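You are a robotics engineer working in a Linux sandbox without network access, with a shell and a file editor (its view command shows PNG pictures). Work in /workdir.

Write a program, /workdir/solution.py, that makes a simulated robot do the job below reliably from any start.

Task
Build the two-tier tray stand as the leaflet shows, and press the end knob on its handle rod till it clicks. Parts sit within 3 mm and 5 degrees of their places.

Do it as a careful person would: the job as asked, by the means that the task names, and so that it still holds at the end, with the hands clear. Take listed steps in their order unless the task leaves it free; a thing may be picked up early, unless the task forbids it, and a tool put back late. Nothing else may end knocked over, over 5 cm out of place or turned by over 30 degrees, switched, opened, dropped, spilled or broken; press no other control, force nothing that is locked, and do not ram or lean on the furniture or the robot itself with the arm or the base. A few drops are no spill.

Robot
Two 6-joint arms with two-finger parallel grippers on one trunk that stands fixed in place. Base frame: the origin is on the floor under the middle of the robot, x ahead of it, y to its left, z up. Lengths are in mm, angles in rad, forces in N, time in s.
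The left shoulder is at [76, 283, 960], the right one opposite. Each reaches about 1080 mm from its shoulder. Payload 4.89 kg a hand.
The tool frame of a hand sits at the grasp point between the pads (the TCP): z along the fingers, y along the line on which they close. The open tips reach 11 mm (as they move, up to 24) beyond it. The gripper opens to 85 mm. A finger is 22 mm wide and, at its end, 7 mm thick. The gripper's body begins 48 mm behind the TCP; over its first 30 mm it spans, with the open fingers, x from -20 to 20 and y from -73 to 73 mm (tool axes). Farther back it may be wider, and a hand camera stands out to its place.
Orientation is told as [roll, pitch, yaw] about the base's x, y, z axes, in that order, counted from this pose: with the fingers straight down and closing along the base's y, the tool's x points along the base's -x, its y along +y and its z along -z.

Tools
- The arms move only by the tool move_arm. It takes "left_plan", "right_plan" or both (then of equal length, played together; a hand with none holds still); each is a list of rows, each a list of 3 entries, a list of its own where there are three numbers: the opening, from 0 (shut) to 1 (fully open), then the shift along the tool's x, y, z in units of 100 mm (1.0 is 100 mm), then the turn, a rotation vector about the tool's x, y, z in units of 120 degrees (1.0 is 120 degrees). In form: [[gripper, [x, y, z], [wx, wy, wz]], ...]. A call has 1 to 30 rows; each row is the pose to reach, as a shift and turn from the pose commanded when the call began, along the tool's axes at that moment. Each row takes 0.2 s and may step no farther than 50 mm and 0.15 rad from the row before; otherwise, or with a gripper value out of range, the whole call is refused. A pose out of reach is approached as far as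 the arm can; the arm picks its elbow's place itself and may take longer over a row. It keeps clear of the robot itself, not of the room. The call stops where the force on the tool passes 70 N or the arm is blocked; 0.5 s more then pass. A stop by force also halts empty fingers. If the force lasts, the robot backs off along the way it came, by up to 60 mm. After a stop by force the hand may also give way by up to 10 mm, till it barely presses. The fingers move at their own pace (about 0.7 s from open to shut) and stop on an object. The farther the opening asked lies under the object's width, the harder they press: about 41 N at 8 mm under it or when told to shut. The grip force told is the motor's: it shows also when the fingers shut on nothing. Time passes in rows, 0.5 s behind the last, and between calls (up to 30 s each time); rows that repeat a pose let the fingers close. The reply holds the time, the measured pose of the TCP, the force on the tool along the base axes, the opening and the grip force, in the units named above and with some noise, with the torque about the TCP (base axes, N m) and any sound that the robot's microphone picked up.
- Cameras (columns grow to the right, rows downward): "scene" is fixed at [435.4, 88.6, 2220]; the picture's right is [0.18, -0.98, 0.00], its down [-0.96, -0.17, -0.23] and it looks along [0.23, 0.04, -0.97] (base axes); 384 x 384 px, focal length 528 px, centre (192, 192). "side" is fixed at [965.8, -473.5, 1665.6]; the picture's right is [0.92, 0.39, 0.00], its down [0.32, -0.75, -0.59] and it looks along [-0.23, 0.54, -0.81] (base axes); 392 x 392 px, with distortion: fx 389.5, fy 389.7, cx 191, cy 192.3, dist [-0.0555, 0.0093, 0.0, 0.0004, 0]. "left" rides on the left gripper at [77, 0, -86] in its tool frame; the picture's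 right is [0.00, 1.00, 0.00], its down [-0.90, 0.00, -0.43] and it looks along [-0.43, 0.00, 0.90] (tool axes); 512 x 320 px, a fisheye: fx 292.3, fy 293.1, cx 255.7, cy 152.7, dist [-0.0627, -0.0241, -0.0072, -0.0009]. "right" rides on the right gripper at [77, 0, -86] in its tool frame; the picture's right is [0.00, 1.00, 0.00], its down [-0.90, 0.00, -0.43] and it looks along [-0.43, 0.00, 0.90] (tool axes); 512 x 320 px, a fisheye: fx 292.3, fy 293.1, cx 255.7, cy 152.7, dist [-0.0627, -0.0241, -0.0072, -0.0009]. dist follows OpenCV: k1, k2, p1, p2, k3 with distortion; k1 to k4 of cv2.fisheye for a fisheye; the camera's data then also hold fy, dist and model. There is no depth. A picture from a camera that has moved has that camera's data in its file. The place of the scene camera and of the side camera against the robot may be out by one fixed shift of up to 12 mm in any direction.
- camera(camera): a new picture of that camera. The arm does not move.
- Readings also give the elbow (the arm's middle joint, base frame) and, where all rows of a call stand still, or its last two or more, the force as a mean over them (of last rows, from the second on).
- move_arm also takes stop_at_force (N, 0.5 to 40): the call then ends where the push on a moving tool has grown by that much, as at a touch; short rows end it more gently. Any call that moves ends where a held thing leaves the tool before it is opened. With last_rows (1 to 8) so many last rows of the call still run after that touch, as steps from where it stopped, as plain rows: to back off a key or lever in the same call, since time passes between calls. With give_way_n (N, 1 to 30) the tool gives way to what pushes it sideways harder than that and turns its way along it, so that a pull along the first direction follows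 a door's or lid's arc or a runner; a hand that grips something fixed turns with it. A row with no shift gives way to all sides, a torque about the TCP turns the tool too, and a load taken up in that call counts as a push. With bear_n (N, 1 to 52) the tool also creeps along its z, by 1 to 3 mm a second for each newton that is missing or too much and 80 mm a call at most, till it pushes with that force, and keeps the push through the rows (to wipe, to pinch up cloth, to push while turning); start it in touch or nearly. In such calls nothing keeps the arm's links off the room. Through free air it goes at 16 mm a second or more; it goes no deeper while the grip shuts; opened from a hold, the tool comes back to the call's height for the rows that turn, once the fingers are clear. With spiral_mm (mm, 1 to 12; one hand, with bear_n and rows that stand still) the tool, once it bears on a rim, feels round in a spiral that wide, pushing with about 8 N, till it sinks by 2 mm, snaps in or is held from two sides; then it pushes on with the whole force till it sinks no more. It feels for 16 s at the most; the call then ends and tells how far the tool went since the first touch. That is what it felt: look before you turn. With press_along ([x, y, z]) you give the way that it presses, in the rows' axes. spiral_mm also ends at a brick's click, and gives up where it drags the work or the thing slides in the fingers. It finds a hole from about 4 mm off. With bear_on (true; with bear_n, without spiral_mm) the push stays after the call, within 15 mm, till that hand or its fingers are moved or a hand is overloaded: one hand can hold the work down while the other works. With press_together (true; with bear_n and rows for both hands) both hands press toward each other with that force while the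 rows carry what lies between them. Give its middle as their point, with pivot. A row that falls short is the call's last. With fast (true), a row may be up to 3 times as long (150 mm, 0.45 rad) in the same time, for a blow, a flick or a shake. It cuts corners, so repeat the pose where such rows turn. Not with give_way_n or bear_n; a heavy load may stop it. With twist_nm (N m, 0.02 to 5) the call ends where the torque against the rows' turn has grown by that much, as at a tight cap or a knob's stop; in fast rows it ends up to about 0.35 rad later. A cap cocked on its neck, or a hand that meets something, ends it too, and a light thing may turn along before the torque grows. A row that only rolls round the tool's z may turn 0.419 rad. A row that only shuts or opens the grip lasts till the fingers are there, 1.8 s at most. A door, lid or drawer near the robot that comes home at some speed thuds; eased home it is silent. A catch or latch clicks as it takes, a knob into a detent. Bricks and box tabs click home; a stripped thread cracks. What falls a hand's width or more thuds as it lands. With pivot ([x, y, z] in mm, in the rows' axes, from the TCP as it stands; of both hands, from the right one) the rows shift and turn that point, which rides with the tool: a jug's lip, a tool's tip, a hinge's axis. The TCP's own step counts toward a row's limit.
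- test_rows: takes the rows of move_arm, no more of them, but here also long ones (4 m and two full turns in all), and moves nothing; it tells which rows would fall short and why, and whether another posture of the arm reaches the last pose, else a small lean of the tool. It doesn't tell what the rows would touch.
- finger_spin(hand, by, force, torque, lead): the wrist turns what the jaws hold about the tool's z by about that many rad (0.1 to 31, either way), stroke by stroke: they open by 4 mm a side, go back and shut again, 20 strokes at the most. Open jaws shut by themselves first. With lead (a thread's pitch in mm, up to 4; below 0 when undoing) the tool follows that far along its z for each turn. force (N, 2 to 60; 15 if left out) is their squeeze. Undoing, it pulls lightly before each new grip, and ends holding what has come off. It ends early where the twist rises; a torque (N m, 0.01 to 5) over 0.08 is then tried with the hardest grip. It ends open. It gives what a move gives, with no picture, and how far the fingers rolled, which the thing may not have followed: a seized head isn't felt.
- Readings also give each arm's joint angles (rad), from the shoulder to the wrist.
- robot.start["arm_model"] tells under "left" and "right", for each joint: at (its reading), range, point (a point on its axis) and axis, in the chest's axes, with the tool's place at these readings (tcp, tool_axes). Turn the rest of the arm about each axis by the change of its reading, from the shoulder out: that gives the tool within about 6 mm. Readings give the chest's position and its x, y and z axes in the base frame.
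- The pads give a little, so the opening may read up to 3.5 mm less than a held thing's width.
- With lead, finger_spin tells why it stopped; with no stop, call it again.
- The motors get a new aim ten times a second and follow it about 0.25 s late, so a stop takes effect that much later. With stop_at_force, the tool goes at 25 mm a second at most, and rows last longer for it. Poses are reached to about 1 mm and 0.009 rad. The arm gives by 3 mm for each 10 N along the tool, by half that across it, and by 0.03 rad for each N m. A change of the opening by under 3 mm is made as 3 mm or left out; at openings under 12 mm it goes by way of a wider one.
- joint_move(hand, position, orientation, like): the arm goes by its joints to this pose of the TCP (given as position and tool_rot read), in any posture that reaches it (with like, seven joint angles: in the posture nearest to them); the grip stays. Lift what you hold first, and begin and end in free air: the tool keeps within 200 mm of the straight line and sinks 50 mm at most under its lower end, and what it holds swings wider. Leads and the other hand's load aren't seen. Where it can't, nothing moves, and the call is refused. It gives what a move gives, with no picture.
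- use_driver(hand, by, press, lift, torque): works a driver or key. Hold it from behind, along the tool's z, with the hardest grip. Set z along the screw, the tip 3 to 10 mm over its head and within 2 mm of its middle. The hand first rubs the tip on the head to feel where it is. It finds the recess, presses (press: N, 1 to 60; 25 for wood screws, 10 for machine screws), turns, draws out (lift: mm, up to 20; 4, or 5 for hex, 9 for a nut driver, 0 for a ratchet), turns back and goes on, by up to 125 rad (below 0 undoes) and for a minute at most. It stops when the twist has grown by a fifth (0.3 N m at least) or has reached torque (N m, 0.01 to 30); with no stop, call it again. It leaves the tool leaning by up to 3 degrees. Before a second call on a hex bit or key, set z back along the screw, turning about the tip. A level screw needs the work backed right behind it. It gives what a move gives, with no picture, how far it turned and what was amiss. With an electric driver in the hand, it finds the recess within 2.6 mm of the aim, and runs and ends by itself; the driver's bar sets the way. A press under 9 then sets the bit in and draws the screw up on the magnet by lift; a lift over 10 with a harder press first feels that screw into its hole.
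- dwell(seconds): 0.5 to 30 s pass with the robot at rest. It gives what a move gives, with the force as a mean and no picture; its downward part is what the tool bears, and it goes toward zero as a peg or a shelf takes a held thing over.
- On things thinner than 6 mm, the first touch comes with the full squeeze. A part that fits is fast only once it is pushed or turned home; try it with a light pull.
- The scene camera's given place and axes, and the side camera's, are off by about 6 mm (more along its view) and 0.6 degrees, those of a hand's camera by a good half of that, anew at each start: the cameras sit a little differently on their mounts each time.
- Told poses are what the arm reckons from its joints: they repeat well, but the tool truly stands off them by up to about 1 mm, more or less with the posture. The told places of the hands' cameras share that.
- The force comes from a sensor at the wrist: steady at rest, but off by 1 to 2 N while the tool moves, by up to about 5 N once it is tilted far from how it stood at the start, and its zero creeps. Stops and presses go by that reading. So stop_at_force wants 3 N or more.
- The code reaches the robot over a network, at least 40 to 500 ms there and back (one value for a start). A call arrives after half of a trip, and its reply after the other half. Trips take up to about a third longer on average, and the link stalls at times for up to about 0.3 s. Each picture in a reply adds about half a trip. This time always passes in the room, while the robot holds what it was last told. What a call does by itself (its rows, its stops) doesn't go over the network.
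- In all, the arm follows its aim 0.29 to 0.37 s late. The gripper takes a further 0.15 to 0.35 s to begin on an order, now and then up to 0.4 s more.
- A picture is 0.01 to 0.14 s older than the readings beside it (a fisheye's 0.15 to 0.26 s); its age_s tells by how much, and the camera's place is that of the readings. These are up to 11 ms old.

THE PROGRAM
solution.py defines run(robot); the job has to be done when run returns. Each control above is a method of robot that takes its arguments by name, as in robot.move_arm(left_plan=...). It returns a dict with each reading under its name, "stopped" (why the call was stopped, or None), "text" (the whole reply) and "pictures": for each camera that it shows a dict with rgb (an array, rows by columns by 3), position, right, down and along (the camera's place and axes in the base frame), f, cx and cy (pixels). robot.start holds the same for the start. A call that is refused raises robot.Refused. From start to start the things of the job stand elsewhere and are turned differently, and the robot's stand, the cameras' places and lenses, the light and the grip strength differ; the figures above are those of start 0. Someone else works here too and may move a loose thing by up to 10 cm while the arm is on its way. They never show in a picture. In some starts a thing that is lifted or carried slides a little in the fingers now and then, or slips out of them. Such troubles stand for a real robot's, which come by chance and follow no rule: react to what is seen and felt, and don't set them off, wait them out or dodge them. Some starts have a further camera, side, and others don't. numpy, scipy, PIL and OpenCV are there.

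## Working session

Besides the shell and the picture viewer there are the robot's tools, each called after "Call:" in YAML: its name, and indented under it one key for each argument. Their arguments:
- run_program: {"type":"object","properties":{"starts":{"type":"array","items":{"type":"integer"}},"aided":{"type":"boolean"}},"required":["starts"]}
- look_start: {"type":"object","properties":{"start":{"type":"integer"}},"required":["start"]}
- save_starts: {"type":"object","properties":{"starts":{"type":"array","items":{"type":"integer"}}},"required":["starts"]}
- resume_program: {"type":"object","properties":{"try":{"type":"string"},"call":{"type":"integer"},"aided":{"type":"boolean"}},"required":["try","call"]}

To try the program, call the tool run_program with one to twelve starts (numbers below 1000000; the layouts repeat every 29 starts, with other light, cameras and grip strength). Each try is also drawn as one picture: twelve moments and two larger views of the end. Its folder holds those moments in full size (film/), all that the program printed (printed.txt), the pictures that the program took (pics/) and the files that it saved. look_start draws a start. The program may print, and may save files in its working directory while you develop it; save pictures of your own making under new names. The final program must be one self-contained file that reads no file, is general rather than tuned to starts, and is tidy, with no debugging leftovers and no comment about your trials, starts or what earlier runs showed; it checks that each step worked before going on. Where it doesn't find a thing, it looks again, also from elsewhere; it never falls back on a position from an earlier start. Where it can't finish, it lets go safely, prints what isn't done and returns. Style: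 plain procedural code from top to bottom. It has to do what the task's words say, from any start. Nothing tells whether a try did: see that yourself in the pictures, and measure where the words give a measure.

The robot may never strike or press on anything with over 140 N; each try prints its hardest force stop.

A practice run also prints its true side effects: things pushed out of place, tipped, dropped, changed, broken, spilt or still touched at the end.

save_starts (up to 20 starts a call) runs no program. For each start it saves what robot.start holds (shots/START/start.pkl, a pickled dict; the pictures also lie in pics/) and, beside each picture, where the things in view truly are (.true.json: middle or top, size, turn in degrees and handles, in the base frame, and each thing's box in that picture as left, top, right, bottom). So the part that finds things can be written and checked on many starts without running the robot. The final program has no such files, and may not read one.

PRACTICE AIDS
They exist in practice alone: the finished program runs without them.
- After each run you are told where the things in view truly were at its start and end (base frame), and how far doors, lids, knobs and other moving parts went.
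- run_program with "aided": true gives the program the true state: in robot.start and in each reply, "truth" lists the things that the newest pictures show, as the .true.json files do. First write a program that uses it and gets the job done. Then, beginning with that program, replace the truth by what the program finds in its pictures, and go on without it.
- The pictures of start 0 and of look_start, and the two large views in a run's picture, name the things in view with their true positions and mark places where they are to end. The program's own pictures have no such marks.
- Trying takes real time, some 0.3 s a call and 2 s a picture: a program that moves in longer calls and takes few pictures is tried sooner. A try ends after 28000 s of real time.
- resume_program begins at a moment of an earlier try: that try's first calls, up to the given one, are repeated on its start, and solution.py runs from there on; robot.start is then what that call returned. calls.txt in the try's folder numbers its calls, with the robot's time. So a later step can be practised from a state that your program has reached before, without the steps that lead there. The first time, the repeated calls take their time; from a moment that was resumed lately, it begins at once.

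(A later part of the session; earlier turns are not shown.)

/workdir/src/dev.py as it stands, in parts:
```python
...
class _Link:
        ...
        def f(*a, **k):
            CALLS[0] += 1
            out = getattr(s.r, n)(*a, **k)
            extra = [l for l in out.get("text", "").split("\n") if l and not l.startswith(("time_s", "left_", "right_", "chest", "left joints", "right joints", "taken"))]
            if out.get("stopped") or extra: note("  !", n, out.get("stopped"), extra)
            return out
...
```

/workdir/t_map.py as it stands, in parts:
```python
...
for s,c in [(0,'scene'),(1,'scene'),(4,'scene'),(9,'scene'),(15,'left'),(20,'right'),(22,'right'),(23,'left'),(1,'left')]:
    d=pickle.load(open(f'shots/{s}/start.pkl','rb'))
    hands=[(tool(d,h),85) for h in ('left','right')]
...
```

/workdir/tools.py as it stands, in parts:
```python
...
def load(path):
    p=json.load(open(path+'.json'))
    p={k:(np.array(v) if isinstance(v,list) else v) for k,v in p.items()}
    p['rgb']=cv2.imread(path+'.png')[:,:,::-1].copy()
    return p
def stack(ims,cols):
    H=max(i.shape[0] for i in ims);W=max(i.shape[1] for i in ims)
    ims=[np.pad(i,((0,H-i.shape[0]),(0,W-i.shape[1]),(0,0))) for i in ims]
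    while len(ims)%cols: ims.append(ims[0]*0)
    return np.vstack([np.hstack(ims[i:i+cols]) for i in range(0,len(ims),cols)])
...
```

```bash
cd /workdir && sed -n 400,750p src/p4_job.py
```

```text
    STATE["built"] = {name: inverse(stand["T"]) @ part["T"] for name, part in parts.items()}
    note("    parts", {n: (p["score"], int(p["seen"]), at(inverse(seat(n)) @ p["T"], 200 * Z * (p["kind"] == "upright")) - 200 * Z * (p["kind"] == "upright")) for n, p in parts.items()})  # DBG
    return others[0] if loose else None


def measure_held(hand, spots):
    note_hold(hand, measure(watch(OTHER[hand], spots) + [look(hand)], held_part(hand, 1.5, 0.02)))


def line_up(hand, spots, goal):
    """Bring the part in the hand to goal(), judged by pictures of it and the stand together."""
    for _ in range(4):
        measure_held(hand, spots)
        now, target = held_part(hand)["T"], goal()
        note("  line up", at(target) - at(now), turn_of(target @ inverse(now)))  # DBG
        settle(hand, for_part(hand, target), at(target))
        note("  settled", at(target) - at(held_part(hand)["T"]), turn_of(target @ inverse(held_part(hand)["T"])))  # DBG
        if np.linalg.norm(at(target) - at(now)) < 3 and np.linalg.norm(turn_of(target @ inverse(now))) < 0.03:
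            return
    raise Trouble("the part does not line up")


def check_seat(name, T, views):
    """Count the part as built once the views show it at its seat."""
    part = measure(views, make_part(kind_of(name), T, 1.5, 0.01))
    centre = MODELS[part["kind"]]["middle"]
    miss = inverse(seat(name)) @ part["T"]
    note("seated", name, at(miss, centre) - centre, turn_of(miss))  # DBG
    if np.linalg.norm(at(miss, centre) - centre) > 2.8 or np.linalg.norm(turn_of(miss)[:2]) > 0.07:
        raise Trouble(f"the {name} does not sit in its place")
    STATE["built"][name] = inverse(STATE["stand"]) @ part["T"]


# ---------------------------------------------------------------- step 2: the uprights

def edge_grasps(upright):
    """Grasps from above across the upright's body."""
    down = Y * np.sign(-upright["T"][2, 1])
    place = 70 * Z + down * (7 - finger_reach(46))
    return [(0, upright["T"] @ tool_pose(place, down, np.cross(down, -Z)))]


def fetch_upright():
    """The right hand picks an upright up by its edges and hands it to the left, which takes it by its faces."""
    park("left")
    upright = locate("upright", "right")
    grip("right", upright, lambda part: best_grasp("right", edge_grasps(part), 60), 60, 46)
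    STATE["emptied"].append(middle(held_part("right")))
    in_hand = STATE["held"]["right"][1]
    STATE["held"]["right"] = ("upright", in_hand if in_hand[2, 1] > 0 else in_hand @ turn(Z * np.pi))
    move("right", shift(z=80) @ STATE["aim"]["right"], pace=20)
    meeting = shift(760, min(STATE["stand"][1, 3] - 290, -150), STATE["table"] + 75) @ turn(-X * np.pi / 4)
    move("right", for_part("right", meeting), pace=30, rest=1)
    check_hold("right")
    move("right", for_part("right", meeting), pace=20)
    by_faces = tool_pose((-8, 0, 120), X - Z, Y)
    STATE["grip"]["left"] = 40
    ready = held_part("right")["T"] @ by_faces @ shift(z=-55)
    view = look_from("left", at_height(ready @ shift(z=-90), STATE["table"] + 300), ready @ shift(z=-90), ready)
    upright = held_part("right")
    fit([upright], [view])
    if not convincing(upright):
        raise Trouble("the upright is not in the right hand as it should be")
    note_hold("right", upright)
    move("left", upright["T"] @ by_faces @ shift(z=-45), upright["T"] @ by_faces, pace=12)
    set_grip("left", 0)
    note("handover", opening("left"), force("left"), force("right"))  # DBG
    if not 5.5 < opening("left") < 12:
        raise Trouble("the left hand did not get the upright")
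    STATE["held"]["left"] = ("upright", inverse(tool("left")) @ upright["T"])
    let_go("right", 66, 60)
    move("right", shift(-40, -80, 100) @ STATE["aim"]["right"])


def set_upright(name):
    stage("fetch " + name)  # DBG
    if "left" not in STATE["held"]:
        fetch_upright()
    stage("insert " + name)  # DBG
    over = shift(z=FOOT + 9)
    ready = for_part("left", shift(z=25) @ over @ seat(name))
    move("left", shift(z=30) @ STATE["aim"]["left"], shift(x=-40) @ ready, ready, for_part("left", shift(z=6) @ over @ seat(name)), pace=30, rest=1)
    spots = [(at(SEATS[name], 56 * Z), 260, 1.3, 1.0)]
    for _ in range(5):
        line_up("left", spots, lambda: over @ seat(name))
        depth = push("left", -Z, 17, 1.5, 5) - 9
        if depth > 5:
            depth += push("left", -Z, FOOT + 1.5 - depth, 2.5, 10)
        if depth > FOOT - 1.5:
            break
        move("left", shift(z=max(depth, 0) + 9) @ STATE["aim"]["left"], pace=5)
    else:
        raise Trouble("the upright does not go into its slot")
    let_go("left", 40, 70)
    check_seat(name, seat(name), watch("right", spots) + [look("left")])


# ---------------------------------------------------------------- step 3: the narrow tray

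def tongues():
    """A frame midway between the uprights' upper ends."""
    left, right = (at(placed(side + " upright"), TOP * Z) for side in SIDE)
    along = unit((left - right) * (1, 1, 0))
    return pose((left + right) / 2, np.column_stack([np.cross(along, Z), along, Z]))


def set_narrow_tray(name):
    stage("fetch narrow")  # DBG
    park("right")

    def nearer_wall(part, grasp):
        return part["T"] if at(inverse(part["T"]) @ grasp)[0] < 0 else part["T"] @ turn(Z * np.pi)

    def choose(part):
        over = shift(z=30) @ tongues()
        return best_grasp("left", [(c, T) for c, T in wall_grasps(part) if reaches("left", over @ inverse(nearer_wall(part, T)) @ T)], 32)

    if "left" not in STATE["held"]:
        park("left")
        grip("left", locate("narrow", "left"), choose, 32, TRAY_WALL)
        STATE["held"]["left"] = ("narrow", inverse(tool("left")) @ nearer_wall(held_part("left"), tool("left")))
    high = for_part("left", shift(z=30) @ tongues())
    move("left", at_height(STATE["aim"]["left"], high[2, 3]), high, pace=25, rest=1)
    stage("insert narrow")  # DBG
    check_hold("left")
    move("left", for_part("left", shift(z=14) @ tongues()), pace=10)
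    spots = [((0, -100, 215), 250, 1.0, 1.35), ((0, 70, 205), 310, 0.35, 1.5)]
    travel_down = TOP - SHOULDER
    for _ in range(5):
        line_up("left", spots, lambda: shift(z=8) @ tongues())
        depth = push("left", -Z, 16, 1.2, 4) - 8
        if depth > 5:
            depth += push("left", -Z, travel_down + 1.5 - depth, 4, 8)
        if depth > travel_down - 2:
            break
        move("left", shift(z=max(depth, 0) + 8) @ STATE["aim"]["left"], pace=5)
    else:
        raise Trouble("the narrow tray does not go over the uprights")
    let_go("left", 32, 130)
    check_seat(name, seat(name), watch("right", [((0, 0, 130), 330, 0.5, 1.15)]) + [look("left")])


# ---------------------------------------------------------------- step 4: the rod

ROD_TOOL = unit((0.56, 0, -0.83))              # the way the left tool points while it pushes the rod


def hole(side):
    return at(placed(side + " upright"), HOLE * Z)


def rod_line():
    """A frame on the line through both holes: its origin on the left upright's outer face, z to the left."""
    along = unit(hole("left") - hole("right"))
    return pose(hole("left") + 5 * along) @ swing(Z, along)


def head_grasps(rod):
    """Grasps across the rod's head, from above or leaning to a side."""
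    grasps = []
    for lean in (0.0, -0.25, 0.25, -0.5, 0.5):
        for camera in (1, -1):
            T = tool_pose((-13, 0, SHAFT + 14.5), X, -camera * Y)
            grasp = spun(rod["T"], T, -Z) @ turn(Z * lean) @ T
            if reaches("left", *(spun(rod_line() @ shift(z=z), T, ROD_TOOL) @ T for z in (30, -SHAFT))):
                grasps.append((abs(lean) + (camera < 0), grasp))
    return grasps


def rod_goal(beyond):
    """The held rod on the line through the holes, its tip so far beyond the left upright's outer face."""
    return spun(rod_line() @ shift(z=-beyond), inverse(STATE["held"]["left"][1]), ROD_TOOL)


def rod_depth():
    """How far the held rod's tip is beyond the left upright's outer face."""
    return -at(inverse(rod_line()) @ held_part("left")["T"])[2]


def hole_spots(side):
    return [((0, SLOT * SIDE[side] + 25, 206), 230, 0.2 * SIDE[side], tilt) for tilt in (1.3, 0.55)]


def thread(side):
    """Bring the rod's tip through the hole of the upright on this side."""
    face = 0.0 if side == "left" else 2 * SLOT
    for _ in range(4):
        line_up("left", hole_spots(side), lambda: rod_goal(face - 7))
        way = -rod_line()[:3, 2]
        went = push("left", way, 21, 2, 4)
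        measure_held("left", hole_spots(side)[:1])
        note("threaded", side, rod_depth() - face, at(inverse(placed(side + " upright")) @ held_part("left")["T"]))  # DBG
        if rod_depth() - face > 7.5:
            return
        move("left", pose(-went * way) @ STATE["aim"]["left"], pace=4)
    raise Trouble(f"the rod does not go into the {side} upright's hole")


def set_rod(name):
    stage("fetch rod")  # DBG
    park("right")
    if "left" not in STATE["held"]:
        park("left")
        grip("left", locate("rod", "left"), lambda part: best_grasp("left", head_grasps(part), 42), 42, 26)
        move("left", shift(z=40) @ STATE["aim"]["left"], pace=15)
    travel("left", for_part("left", rod_goal(-25)), STATE["table"] + 275, pace=30, rest=1)
    stage("insert rod")  # DBG
    thread("left")
    watch("right", hole_spots("right")[:1])
    push("left", -held_part("left")["T"][:3, 2], 2 * SLOT - 10 - rod_depth(), 5, 6)
    stage("second hole")  # DBG
    thread("right")
    push("left", -rod_line()[:3, 2], SHAFT - rod_depth(), 1.5, 5)
    let_go("left", 44, 70)
    check_seat(name, seat(name), watch("right", [((0, -SLOT + 30, 190), 240, 0.3, 1.0)]) + [look("left")])


# ---------------------------------------------------------------- step 5: the knob

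KNOB_TOOL = unit((0.35, 0, -0.94))             # the side from which the right tool holds the knob


def knob_grasps(knob):
    """Grasps across the knob that leave its bore free and keep the fingers off the table."""
    grasps = []
    for slant in (0.68, 0.5, 0.9, 1.2, np.pi / 2):
        pointing = np.array([np.sin(slant), 0, -np.cos(slant)])
        tip = np.array([10 * np.sin(slant), 0, 3 + 11 * np.sin(slant)])
        T = tool_pose(tip - finger_reach(26) * pointing, pointing, -Y)
        for angle in np.arange(24) * np.pi / 12:
            grasp = knob["T"] @ turn(Z * angle) @ T
            if grasp[2, 2] < -0.55 and at(grasp, box_points(hand_boxes(26), 100))[:, 2].min() > STATE["table"] + 1:
                grasps.append((2 * abs(slant - 0.68) + 0.2 * abs(wrap(heading(grasp[:3, 0]) - np.pi / 2)), grasp))
    return grasps


def rod_tip():
    """A frame at the rod's tip, z pointing on to the right."""
    return placed("rod") @ turn(X * np.pi)


def knob_goal(gap):
    return spun(rod_tip() @ shift(z=gap), inverse(STATE["held"]["right"][1]), KNOB_TOOL)


def fetch_knob():
    for hand in SIDE:
        park(hand)
    grip("right", locate("knob", "right"), lambda part: best_grasp("right", knob_grasps(part), 42), 42, 26)
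    move("right", shift(z=40) @ STATE["aim"]["right"], pace=15)


def back_rod():
    """Put the left hand's shut fingers behind the rod's head."""
    fingers = tool_pose((-11, 0, ROD + 11), X, -Y)
    T = spun(placed("rod"), fingers, ROD_TOOL) @ fingers
    STATE["grip"]["left"] = 0
    away = STATE["aim"]["left"] @ shift(z=-60)
    move("left", away, T @ shift(40, 0, -110), T @ shift(x=25))
    move("left", T, pace=6, rest=1)


def press_knob():
    """Slip the knob over the rod's tip and press the hands together. Returns whether it clicked."""
    way = -rod_tip()[:3, 2]
    unloaded = force("right")
    push("right", way, at(inverse(rod_tip()) @ held_part("right")["T"])[2] + 8, 3, 8)
    move("right", STATE["aim"]["right"], rest=2)
    note("knob on", force("right") - unloaded, at(inverse(rod_tip()) @ held_part("right")["T"]))  # DBG
    if (unloaded - force("right")) @ way > 4.5:
        return False
    start, clicked = dict(STATE["aim"]), False
    for step in range(1, 16):
        play({"right": [pose((2 + 1.2 * step) * way) @ start["right"]] * 3, "left": [pose(-1.2 * step * way) @ start["left"]] * 3})
        note("press", step, at(inverse(rod_tip()) @ held_part("right")["T"]), force("right") - unloaded, force("left"), at(tool("left")))  # DBG
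        clicked = "click" in STATE["reading"]["text"]
        if clicked or (unloaded - force("right")) @ way > 35:
            break
    play({"right": path("right", STATE["aim"]["right"], pose(4 * way) @ start["right"], 100) * 3,
          "left": path("left", STATE["aim"]["left"], start["left"], 100) * 3})
    note("unloaded", force("right") - unloaded, force("left"))  # DBG
    return clicked


def set_knob(name):
    stage("fetch knob")  # DBG
    if "right" not in STATE["held"]:
        fetch_knob()
    travel("right", for_part("right", knob_goal(40)), STATE["table"] + 290, pace=30, rest=1)
    stage("press knob")  # DBG
    target = (0, -SLOT - 35, 206)
    move("right", for_part("right", knob_goal(24)), pace=10, rest=1)
    line_up("right", [(target, 220, -0.6, 1.35), (target, 220, -0.6, 0.75)], lambda: knob_goal(24))
    back_rod()
    stage("backed")  # DBG
    note("clicked", press_knob())  # DBG
    let_go("right", 44, 60)
    move("left", STATE["aim"]["left"] @ shift(x=20), STATE["aim"]["left"] @ shift(20, 0, -70), pace=15)
    check_seat(name, seat(name), watch("right", [((0, -SLOT - 10, 190), 230, 0.4, 1.1)]))
    for hand in SIDE:
        park(hand)


STEPS = [("left upright", set_upright), ("right upright", set_upright), ("narrow", set_narrow_tray),
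         ("rod", set_rod), ("knob", set_knob)]


def wake(robot):
    STATE.update(robot=robot, reading=robot.start, table=740.0, tint={}, grip={hand: 85.0 for hand in SIDE},
                 mount={hand: np.eye(4) for hand in SIDE}, stand=None, built={}, held={}, views=[], emptied=[])
    STATE["aim"] = {hand: tool(hand) for hand in SIDE}
    STATE["camera"] = {hand: inverse(tool(hand)) @ view_of(hand, robot.start["pictures"][hand])["T"] for hand in SIDE}


def recover():
    """Bring the hands clear after a step went wrong; a part that is still held stays in its hand."""
    STATE["views"] = []
    for hand in SIDE:
        if opening(hand) < 3:
            STATE["held"].pop(hand, None)
        if hand not in STATE["held"]:
            set_grip(hand, min(85, opening(hand) + 20))
            move(hand, STATE["aim"][hand] @ shift(z=-40), pace=15)
            park(hand)


def run(robot):
    wake(robot)
    if STATE["stand"] is None:
        get_bearings()
    if "wide" not in STATE["built"]:
        place_wide_tray()
    for name, step in STEPS:
        for attempt in range(2):
            if name not in STATE["built"]:
                try:
                    step(name)
                except Trouble as trouble:
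                    note("TROUBLE", name, trouble)  # DBG
                    stage("trouble")  # DBG
                    if STATE["held"] and all(opening(hand) > 3 for hand in STATE["held"]):
                        raise
                    recover()
        if name not in STATE["built"]:
            break
    stage("end")  # DBG
```

```bash
cd /workdir && ls runs/011_start1 runs/011_start1/film | head -40; tail -30 runs/011_start1/log.txt | cut -c1-420; cat runs/011_start1/printed.txt | tail -5; tail -12 runs/011_start1/calls.txt | cut -c1-500
```

```text
runs/011_start1:
calls.txt
film
film.png
log.txt
pics
printed.txt
rec.pkl
solution.py

runs/011_start1/film:
00_0s.png
01_23s.png
02_45s.png
03_66s.png
04_84s.png
05_105s.png
06_134s.png
07_157s.png
08_184s.png
09_224s.png
10_267s.png
11_316s.png
168/f67   candidate rod [674.89, -57.8, 755.53] 0.61 0.89 610.07
168/f68   candidate rod [669.85, -130.8, 753.02] 0.49 0.68 540.65
168/f69   candidate rod [680.34, 11.05, 755.56] 0.45 0.58 672.34
168/f70   candidate rod [825.78, 289.14, 763.1] 0.45 0.38 623.46
168/f70   grasp left 0.25 ([682.95, 87.0, 768.15] [0.25, -0.02, -0.97] [0.08, 1.0, 0.0])
170/f71   again rod [676.46, -62.68, 754.41] 0.91 155.00
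172/f72   again rod [677.21, -63.1, 754.75] 0.91 117.74
172/f73   again rod [677.02, -63.32, 753.65] 0.92 273.04
176/f73 gripped rod 25.60 [-0.4, 0.7, 1.1] [0.44, 0.05, -0.7]
178/f73   ! move_arm stopped in row 25 (left hand): the arm was blocked (forearm on something outside); the commanded pose is now the measured one (the left forearm leant on something, up to 54 N stops so far: 1 stopped in row 25 (left hand): the arm was blocked (forearm on something outside); the commanded pose is now the measured one)
178/f73 TROUBLE rod the left hand stopped on its way: stopped in row 25 (left hand): the arm was blocked (forearm on something outside); the commanded pose is now the measured one
178/f73 === stage trouble t 315.80
178/f73 Traceback (most recent call last):
  File "solution.py", line 1496, in run
    try: _run(_Link(robot))
         ~~~~^^^^^^^^^^^^^^
  File "solution.py", line 1428, in run
    step(name)
    ~~~~^^^^^^
  File "solution.py", line 1297, in set_rod
    travel("left", for_part("left", rod_goal(-25)), STATE["table"] + 275, pace=30, rest=1)
    ~~~~~~^^^^^^^^^^^^^^^^^^^^^^^^^^^^^^^^^^^^^^^^^^^^^^^^^^^^^^^^^^^^^^^^^^^^^^^^^^^^^^^^
  File "solution.py", line 651, in travel
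    move(hand, at_height(start, max(clear, start[2, 3])), at_height(target, max(clear, target[2, 3])), target, **options)
    ~~~~^^^^^^^^^^^^^^^^^^^^^^^^^^^^^^^^^^^^^^^^^^^^^^^^^^^^^^^^^^^^^^^^^^^^^^^^^^^^^^^^^^^^^^^^^^^^^^^^^^^^^^^^^^^^^^^^^
  File "solution.py", line 621, in move
    raise Trouble(f"the {hand} hand stopped on its way: {stopped}")
<run_path>.Trouble: the left hand stopped on its way: stopped in row 25 (left hand): the arm was blocked (forearm on something outside); the commanded pose is now the measured one

178/f73 done 315.80 real 262.32 cpu 35.53
^^^^^^^^^^^
  File "solution.py", line 621, in move
    raise Trouble(f"the {hand} hand stopped on its way: {stopped}")
<run_path>.Trouble: the left hand stopped on its way: stopped in row 25 (left hand): the arm was blocked (forearm on something outside); the commanded pose is now the measured one

167 287.7 s move_arm
168 291.4 s move_arm
169 301.6 s move_arm
170 301.7 s camera
171 303.0 s move_arm
172 303.1 s camera
173 304.3 s move_arm
174 306.2 s move_arm
175 308.3 s move_arm
176 309.1 s move_arm
177 310.4 s move_arm
178 315.8 s move_arm
```

```bash
cd /workdir && ls; ls shots | head -40; cat shots/1/pics/*scene*.true.json 2>/dev/null | head -c 3000; cat tools.py
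```

```text
build.py
dbg.py
lib0.py
pics
runs
shots
solution.py
src
src_007
start0
t_bench.py
t_detect.py
t_knob.py
t_map.py
t_model.py
t_model2.py
t_rod.py
tools.py
v
0
1
10
11
12
13
14
15
16
17
18
19
2
20
21
22
23
24
25
26
27
28
3
4
5
6
7
8
9
{"time_s": 0.0, "things": [{"name": "wide pine tray", "centre": [831.0, 17.0, 758.0], "size": [287.0, 170.0, 36.0], "yaw": -78.0, "tilt": 0, "foot_top_z": [740.0, 776.0], "box": [136, 145, 226, 221]}, {"name": "narrow pine tray", "centre": [802.0, 345.0, 758.0], "size": [287.0, 120.0, 36.0], "yaw": 48.0, "tilt": 0, "foot_top_z": [740.0, 776.0], "box": [38, 172, 125, 235]}, {"name": "pine upright", "centre": [773.0, -302.0, 761.0], "size": [10.0, 46.0, 221.0], "yaw": -171.0, "tilt": 90, "foot_top_z": [756.0, 766.0], "box": [262, 152, 297, 215]}, {"name": "pine upright", "centre": [787.0, -391.0, 761.0], "size": [10.0, 46.0, 221.0], "yaw": -171.0, "tilt": 90, "foot_top_z": [756.0, 766.0], "box": [286, 143, 323, 206]}, {"name": "handle rod", "centre": [675.0, -61.0, 764.0], "size": [26.0, 26.0, 309.0], "yaw": 176.0, "tilt": 90, "foot_top_z": [750.0, 778.0], "box": [164, 217, 261, 233]}, {"name": "end knob", "centre": [798.0, -180.0, 751.0], "size": [26.0, 26.0, 23.0], "yaw": -80.0, "tilt": 0, "foot_top_z": [740.0, 763.0], "box": [236, 178, 245, 187]}, {"name": "batten rest", "centre": [786.0, -345.0, 748.0], "size": [160.0, 142.0, 16.0], "yaw": -81.0, "tilt": 0, "foot_top_z": [740.0, 756.0], "box": [259, 151, 304, 205]}, {"name": "rod rest", "centre": [675.0, -54.0, 752.0], "size": [220.0, 30.0, 24.0], "yaw": -94.0, "tilt": 0, "foot_top_z": [740.0, 764.0], "box": [176, 216, 245, 233]}]}import numpy as np, cv2, pickle, json
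def project(pic, P):
    P = np.asarray(P, float)
    d = P - pic['position']
    x, y, z = d @ pic['right'], d @ pic['down'], d @ pic['along']
    k = pic.get('dist'); fy = pic.get('fy', pic['f'])
    if pic.get('model') == 'fisheye':
        r = np.hypot(x, y) + 1e-9
        t = np.minimum(np.arctan2(r, z),1.35); t2 = t*t
        s = t*(1+t2*(k[0]+t2*(k[1]+t2*(k[2]+t2*k[3]))))/r
        a, b = x*s, y*s
    else:
        a, b = x/z, y/z
        if k is not None:
            r2 = a*a+b*b; s = 1+r2*(k[0]+r2*(k[1]+r2*k[4]))
            a, b = a*s+2*k[2]*a*b+k[3]*(r2+2*a*a), b*s+k[2]*(r2+2*b*b)+2*k[3]*a*b
    return np.stack([pic['f']*a+pic['cx'], fy*b+pic['cy']], -1)
def rectify(pic, c, ex, ey, w, h, res, grid=0):
    u = np.arange(-w/2, w/2+1e-6, res); v = np.arange(-h/2, h/2+1e-6, res)
    P = np.array(c,float)+u[None,:,None]*np.array(ex,float)+v[:,None,None]*np.array(ey,float)
    uv = project(pic, P).astype(np.float32)
    im = cv2.remap(np.ascontiguousarray(pic['rgb'][:,:,::-1]), uv[...,0], uv[...,1], cv2.INTER_CUBIC)
    if grid:
        for g in np.arange(-400,401,grid):
            x=int(round((g+w/2)/res)); y=int(round((g+h/2)/res))
            if 0<=x<im.shape[1]:
                im[::4,x]=(255,0,0)
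                if g%(2*grid)==0: cv2.putText(im,'%d'%g,(x+1,10),0,0.35,(0,0,255),1)
            if 0<=y<im.shape[0]:
                im[y,::4]=(255,0,0)
                if g%(2*grid)==0: cv2.putText(im,'%d'%g,(0,y-1),0,0.35,(0,0,255),1)
    return im
def load(path):
    p=json.load(open(path+'.json'))
    p={k:(np.array(v) if isinstance(v,list) else v) for k,v in p.items()}
    p['rgb']=cv2.imread(path+'.png')[:,:,::-1].copy()
    return p
def stack(ims,cols):
    H=max(i.shape[0] for i in ims);W=max(i.shape[1] for i in ims)
    ims=[np.pad(i,((0,H-i.shape[0]),(0,W-i.shape[1]),(0,0))) for i in ims]
    while len(ims)%cols: ims.append(ims[0]*0)
    return np.vstack([np.hstack(ims[i:i+cols]) for i in range(0,len(ims),cols)])
def ax(deg): a=np.radians(deg); return np.array([np.cos(a),np.sin(a),0]),np.array([np.sin(a),-np.cos(a),0])
```

View /workdir/runs/011_start1/film.png

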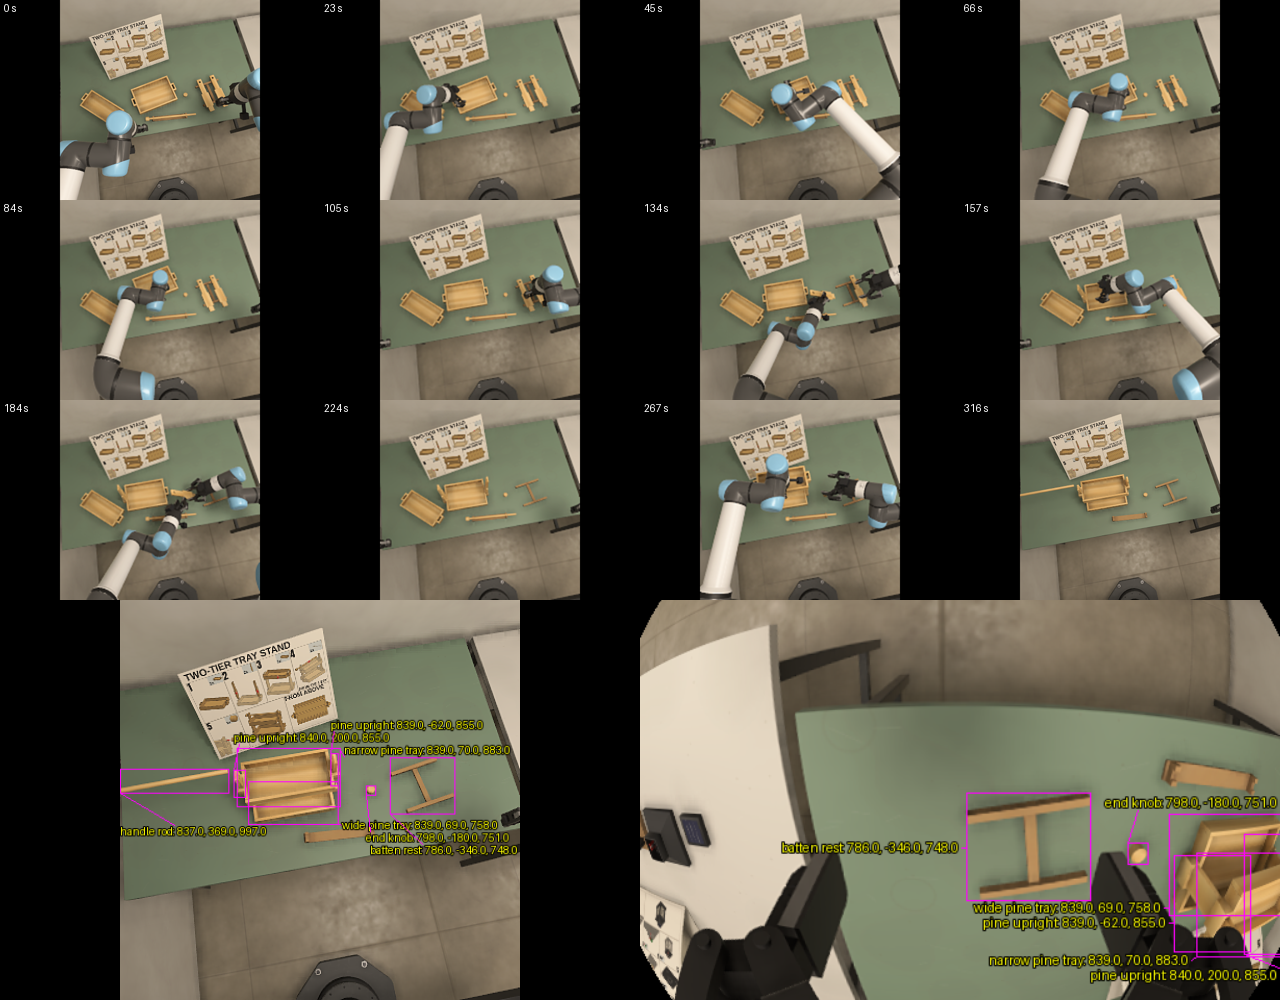

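```bash
cd /workdir && ls runs/011_start1/pics | tail -5; grep -E "mount|calib|site" runs/011_start*/log.txt | cut -c1-220
```

```text
198_left.png
203_left.json
203_left.png
205_left.json
205_left.png
runs/011_start1/log.txt:10/f4 calib left 0.98 [836.22, 17.82, 731.95] [0.0, 0.0, 0.21]
runs/011_start1/log.txt:12/f5 calib left 0.94 [838.81, 17.42, 735.41] [0.0, -0.0, 0.22]
runs/011_start1/log.txt:14/f6 calib left 0.94 [833.4, 9.45, 735.12] [-0.0, -0.0, 0.21]
runs/011_start1/log.txt:16/f7 calib left 0.97 [831.31, 12.6, 731.21] [-0.0, -0.0, 0.21]
runs/011_start1/log.txt:16/f7 mount left [2.72, -4.0, -3.0] [-0.0016, -0.0031, -0.0041] 0.91 [832.54, 18.03, 733.84] [0.0, 0.0, 0.22]
runs/011_start1/log.txt:26/f12 calib right 0.98 [826.15, 12.51, 744.51] [0.0, 0.01, 0.21]
runs/011_start1/log.txt:28/f13 calib right 0.97 [825.97, 13.23, 741.66] [-0.0, 0.0, 0.21]
runs/011_start1/log.txt:30/f14 calib right 0.92 [826.57, 20.02, 743.05] [0.01, 0.0, 0.21]
runs/011_start1/log.txt:32/f15 calib right 0.99 [830.94, 19.2, 745.35] [0.01, 0.0, 0.21]
runs/011_start1/log.txt:32/f15 mount right [-2.97, -0.48, 5.27] [-0.0048, -0.0022, -0.0038] 0.97 [831.24, 15.82, 739.72] [0.0, -0.0, 0.21]
runs/011_start1/log.txt:33/f15 site [840.0, 70.0, 739.72] 0.00 0.25 now 5.90
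runs/011_start2/log.txt:10/f4 calib left 0.98 [856.68, 58.02, 739.71] [0.0008, -0.0035, 0.0137]
runs/011_start2/log.txt:12/f5 calib left 0.90 [855.62, 55.76, 740.84] [0.002, -0.0002, 0.0134]
runs/011_start2/log.txt:14/f6 calib left 0.81 [850.86, 53.95, 741.25] [0.0034, -0.0024, 0.0129]
runs/011_start2/log.txt:16/f7 calib left 0.98 [849.16, 54.65, 738.15] [0.0021, 0.002, 0.0127]
runs/011_start2/log.txt:16/f7 mount left [1.95, -3.1, -1.66] [0.0002, 0.0049, -0.0086] 0.92 [851.87, 58.11, 739.63] [0.0, -0.0, 0.0224]
runs/011_start2/log.txt:26/f12 calib right 0.98 [852.7, 53.0, 741.95] [0.0007, -0.003, 0.0236]
runs/011_start2/log.txt:28/f13 calib right 0.94 [851.51, 53.51, 738.93] [-0.0053, -0.0058, 0.0211]
runs/011_start2/log.txt:30/f14 calib right 0.91 [848.24, 54.96, 739.08] [-0.0049, 0.0051, 0.0212]
runs/011_start2/log.txt:32/f15 calib right 0.98 [848.14, 56.8, 740.74] [0.0011, 0.0039, 0.0264]
runs/011_start2/log.txt:32/f15 mount right [-0.14, 1.57, 0.98] [-0.0043, 0.0042, 0.0038] 0.95 [851.3, 56.16, 740.77] [0.0, -0.0, 0.0219]
runs/011_start2/log.txt:33/f15 site [840.0, 100.0, 740.77] 0.00 0.00 now 0.49
runs/011_start3/log.txt:10/f4 calib left 0.98 [816.99, 79.43, 737.25] [0.0, -0.01, 3.1]
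runs/011_start3/log.txt:12/f5 calib left 0.92 [818.1, 80.41, 737.58] [0.0, -0.0, 3.1]
runs/011_start3/log.txt:14/f6 calib left 0.95 [818.92, 78.13, 737.59] [0.0, -0.0, 3.1]
runs/011_start3/log.txt:16/f7 calib left 0.98 [818.68, 77.77, 737.67] [-0.0, -0.0, 3.1]
runs/011_start3/log.txt:16/f7 mount left [-1.18, 0.07, -1.61] [0.0004, -0.0006, -0.0017] 0.96 [817.19, 78.45, 738.76] [0.0, 0.0, -0.0425]
runs/011_start3/log.txt:26/f12 calib right 0.98 [820.5, 79.23, 737.29] [-0.01, -0.01, 3.1]
runs/011_start3/log.txt:28/f13 calib right 0.98 [820.33, 79.7, 736.94] [-0.01, 0.0, 3.09]
runs/011_start3/log.txt:30/f14 calib right 0.93 [819.19, 76.41, 736.67] [0.0, 0.01, 3.09]
runs/011_start3/log.txt:32/f15 calib right 0.98 [816.62, 77.6, 735.43] [0.01, 0.01, 3.1]
runs/011_start3/log.txt:32/f15 mount right [-1.07, 0.68, -3.3] [-0.0008, 0.0116, -0.0017] 0.97 [817.43, 78.69, 739.68] [0.0, 0.0, -0.0403]
runs/011_start3/log.txt:33/f15 site [840.0, 100.0, 739.68] 0.00 0.00 now 0.46
runs/011_start4/log.txt:10/f4 calib left 0.97 [891.08, 228.11, 738.15] [0.01, -0.0, 2.94]
runs/011_start4/log.txt:12/f5 calib left 0.97 [891.74, 230.67, 737.74] [0.01, -0.0, 2.95]
runs/011_start4/log.txt:14/f6 calib left 0.98 [895.0, 230.68, 738.13] [0.0, -0.01, 2.95]
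runs/011_start4/log.txt:16/f7 calib left 0.96 [896.14, 230.04, 739.7] [-0.01, -0.01, 2.94]
runs/011_start4/log.txt:16/f7 mount left [-0.89, 0.57, -0.5] [-0.0041, -0.0064, 0.0007] 0.98 [893.74, 228.06, 739.68] [0.0, 0.0, -0.2]
runs/011_start4/log.txt:26/f12 calib right 0.87 [893.91, 227.58, 737.72] [-0.0, 0.0, 2.94]
runs/011_start4/log.txt:28/f13 calib right 0.98 [892.58, 230.13, 738.37] [-0.01, 0.0, 2.95]
runs/011_start4/log.txt:30/f14 calib right 0.91 [894.66, 231.99, 737.65] [0.0, 0.0, 2.95]
runs/011_start4/log.txt:32/f15 calib right 0.92 [895.12, 233.07, 739.49] [-0.0, -0.0, 2.95]
runs/011_start4/log.txt:32/f15 mount right [-1.94, 1.42, -1.44] [-0.002, -0.0026, 0.004] 0.92 [894.94, 229.23, 740.42] [0.0, -0.0, -0.2]
runs/011_start4/log.txt:33/f15 site [850.0, 120.0, 740.42] 0.00 0.12 now 8.61
runs/011_start5/log.txt:10/f4 calib left 0.94 [879.27, 140.69, 736.23] [0.002, -0.0043, 0.0038]
runs/011_start5/log.txt:12/f5 calib left 0.97 [879.91, 143.77, 734.27] [0.001, -0.0, 0.0025]
runs/011_start5/log.txt:14/f6 calib left 0.97 [879.48, 144.28, 734.57] [-0.0009, 0.001, 0.0002]
runs/011_start5/log.txt:16/f7 calib left 0.98 [880.49, 146.67, 735.25] [0.0041, -0.0011, 0.0045]
runs/011_start5/log.txt:16/f7 mount left [-0.93, 4.04, -2.39] [0.0003, 0.0054, -0.0042] 0.97 [880.31, 144.13, 739.1] [0.0, 0.0, 0.0082]
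runs/011_start5/log.txt:26/f11 calib right 0.78 [880.9, 143.19, 740.4] [0.0018, -0.0015, 0.011]
runs/011_start5/log.txt:28/f12 calib right 0.97 [880.07, 142.85, 738.86] [0.003, -0.0051, 0.011]
runs/011_start5/log.txt:30/f13 calib right 0.94 [878.02, 142.93, 738.88] [-0.0001, -0.004, 0.0112]
runs/011_start5/log.txt:32/f14 calib right 0.82 [877.25, 144.18, 739.14] [-0.0016, -0.0051, 0.0105]
runs/011_start5/log.txt:32/f14 mount right [1.46, 2.7, 0.44] [0.0036, -0.0003, 0.0027] 0.89 [879.12, 144.4, 740.0] [0.0, -0.0, 0.0084]
runs/011_start5/log.txt:33/f14 site [840.0, 120.0, 740.0] 0.00 0.08 now 1.58
runs/011_start6/log.txt:10/f4 calib left 0.98 [841.07, 32.34, 735.89] [-0.0, 0.0, 0.13]
runs/011_start6/log.txt:12/f5 calib left 0.91 [843.81, 33.03, 737.0] [-0.0, 0.0, 0.12]
runs/011_start6/log.txt:14/f6 calib left 0.98 [844.15, 29.65, 736.74] [-0.0, 0.0, 0.12]
runs/011_start6/log.txt:16/f7 calib left 0.98 [844.29, 29.68, 736.57] [-0.0, 0.0, 0.13]
runs/011_start6/log.txt:16/f7 mount left [-1.97, -0.54, -3.4] [-0.0021, -0.001, 0.0054] 0.97 [841.49, 30.84, 739.17] [0.0, 0.0, 0.12]
runs/011_start6/log.txt:26/f12 calib right 0.99 [846.64, 29.96, 740.5] [-0.0, -0.0, 0.12]
runs/011_start6/log.txt:28/f13 calib right 0.97 [846.11, 29.52, 738.19] [-0.0, 0.0, 0.12]
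runs/011_start6/log.txt:30/f14 calib right 0.92 [842.29, 27.59, 738.27] [0.0, 0.01, 0.12]
runs/011_start6/log.txt:32/f15 calib right 0.99 [839.48, 30.12, 738.14] [0.01, 0.01, 0.12]
runs/011_start6/log.txt:32/f15 mount right [2.78, -0.18, -1.73] [-0.0079, 0.0032, -0.0034] 0.97 [842.89, 31.16, 741.05] [0.0, 0.0, 0.13]
runs/011_start6/log.txt:33/f15 site [840.0, 90.0, 741.05] 0.00 0.03 now 2.55
```

```bash
cd /workdir && ls runs/011_start1/pics | grep png | tr '\n' ' ' | cut -c1-1500; python3 - <<'E'
import cv2,glob
from tools import stack
fs=sorted(glob.glob('runs/011_start1/pics/*_left.png'))
sel=fs[:6]+fs[-4:]
cv2.imwrite('v/a.png',stack([cv2.putText(cv2.imread(f),f.split('/')[-1],(5,20),0,0.6,(0,0,255),2) for f in sel],3))
E
```

```text
000_left.png 000_right.png 000_scene.png 000_side.png 005_left.png 007_left.png 009_left.png 012_left.png 014_left.png 017_left.png 019_left.png 023_right.png 025_right.png 028_right.png 032_right.png 034_right.png 037_right.png 039_right.png 044_left.png 046_left.png 050_left.png 052_left.png 055_left.png 069_left.png 073_right.png 075_right.png 084_right.png 087_left.png 100_right.png 101_left.png 111_right.png 112_left.png 117_right.png 119_right.png 127_right.png 131_left.png 142_right.png 143_left.png 146_right.png 147_left.png 157_right.png 158_left.png 163_left.png 166_left.png 172_left.png 176_right.png 178_right.png 179_left.png 182_right.png 184_right.png 185_left.png 197_right.png 198_left.png 203_left.png 205_left.png 
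```

View /workdir/v/a.png

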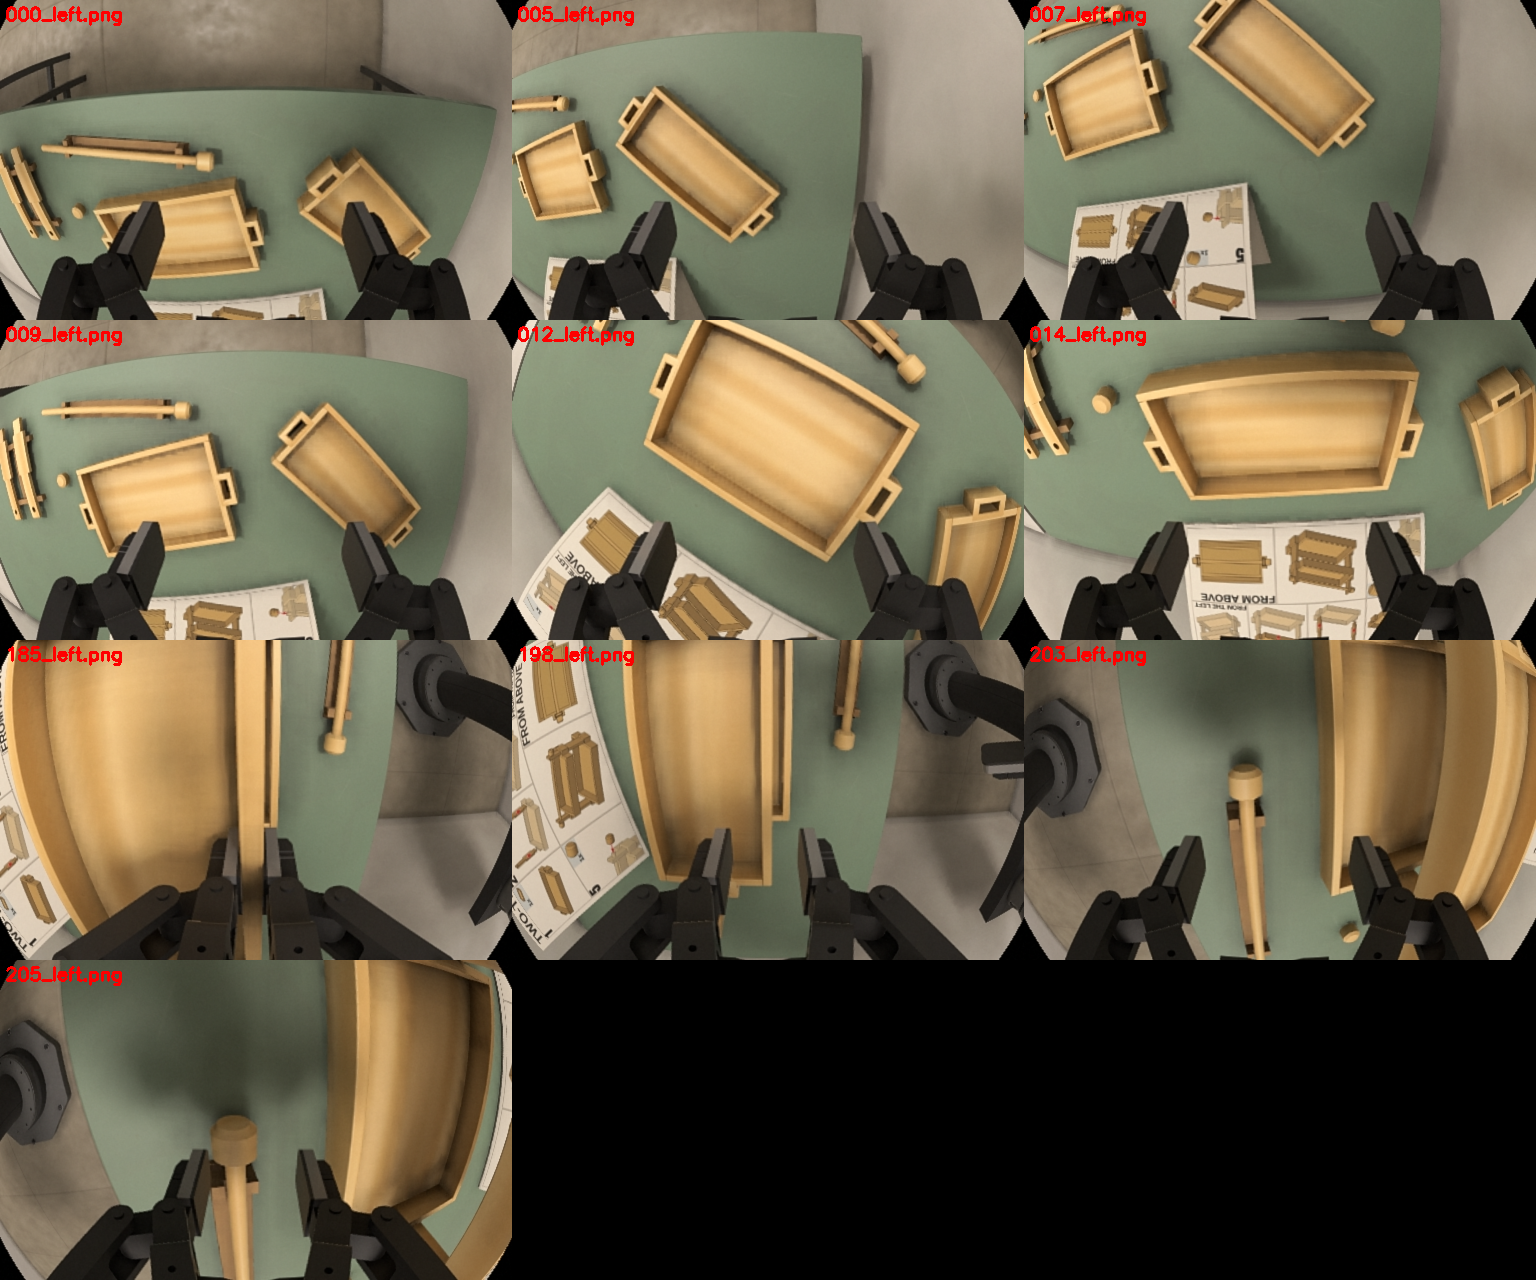

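```bash
cd /workdir && python3 - <<'E'
import cv2,glob,pickle,numpy as np
from tools import *
ims=[]
for s in range(29):
    st=pickle.load(open(f'shots/{s}/start.pkl','rb'))
    P=st['pictures']
    ims.append(cv2.putText(cv2.resize(P['left']['rgb'][:,:,::-1].copy(),None,fx=0.6,fy=0.6,interpolation=cv2.INTER_AREA),f"{s} {st['left_position'][1]:.0f}",(5,20),0,0.6,(0,0,255),2))
cv2.imwrite('v/a.png',stack(ims,5))
ims=[]
for s in range(29):
    st=pickle.load(open(f'shots/{s}/start.pkl','rb'))
    P=st['pictures']
    ims.append(cv2.putText(cv2.resize(P['right']['rgb'][:,:,::-1].copy(),None,fx=0.6,fy=0.6,interpolation=cv2.INTER_AREA),f"{s} {st['right_position'][1]:.0f}",(5,20),0,0.6,(0,0,255),2))
cv2.imwrite('v/b.png',stack(ims,5))
E
```

```text
(no output)
```

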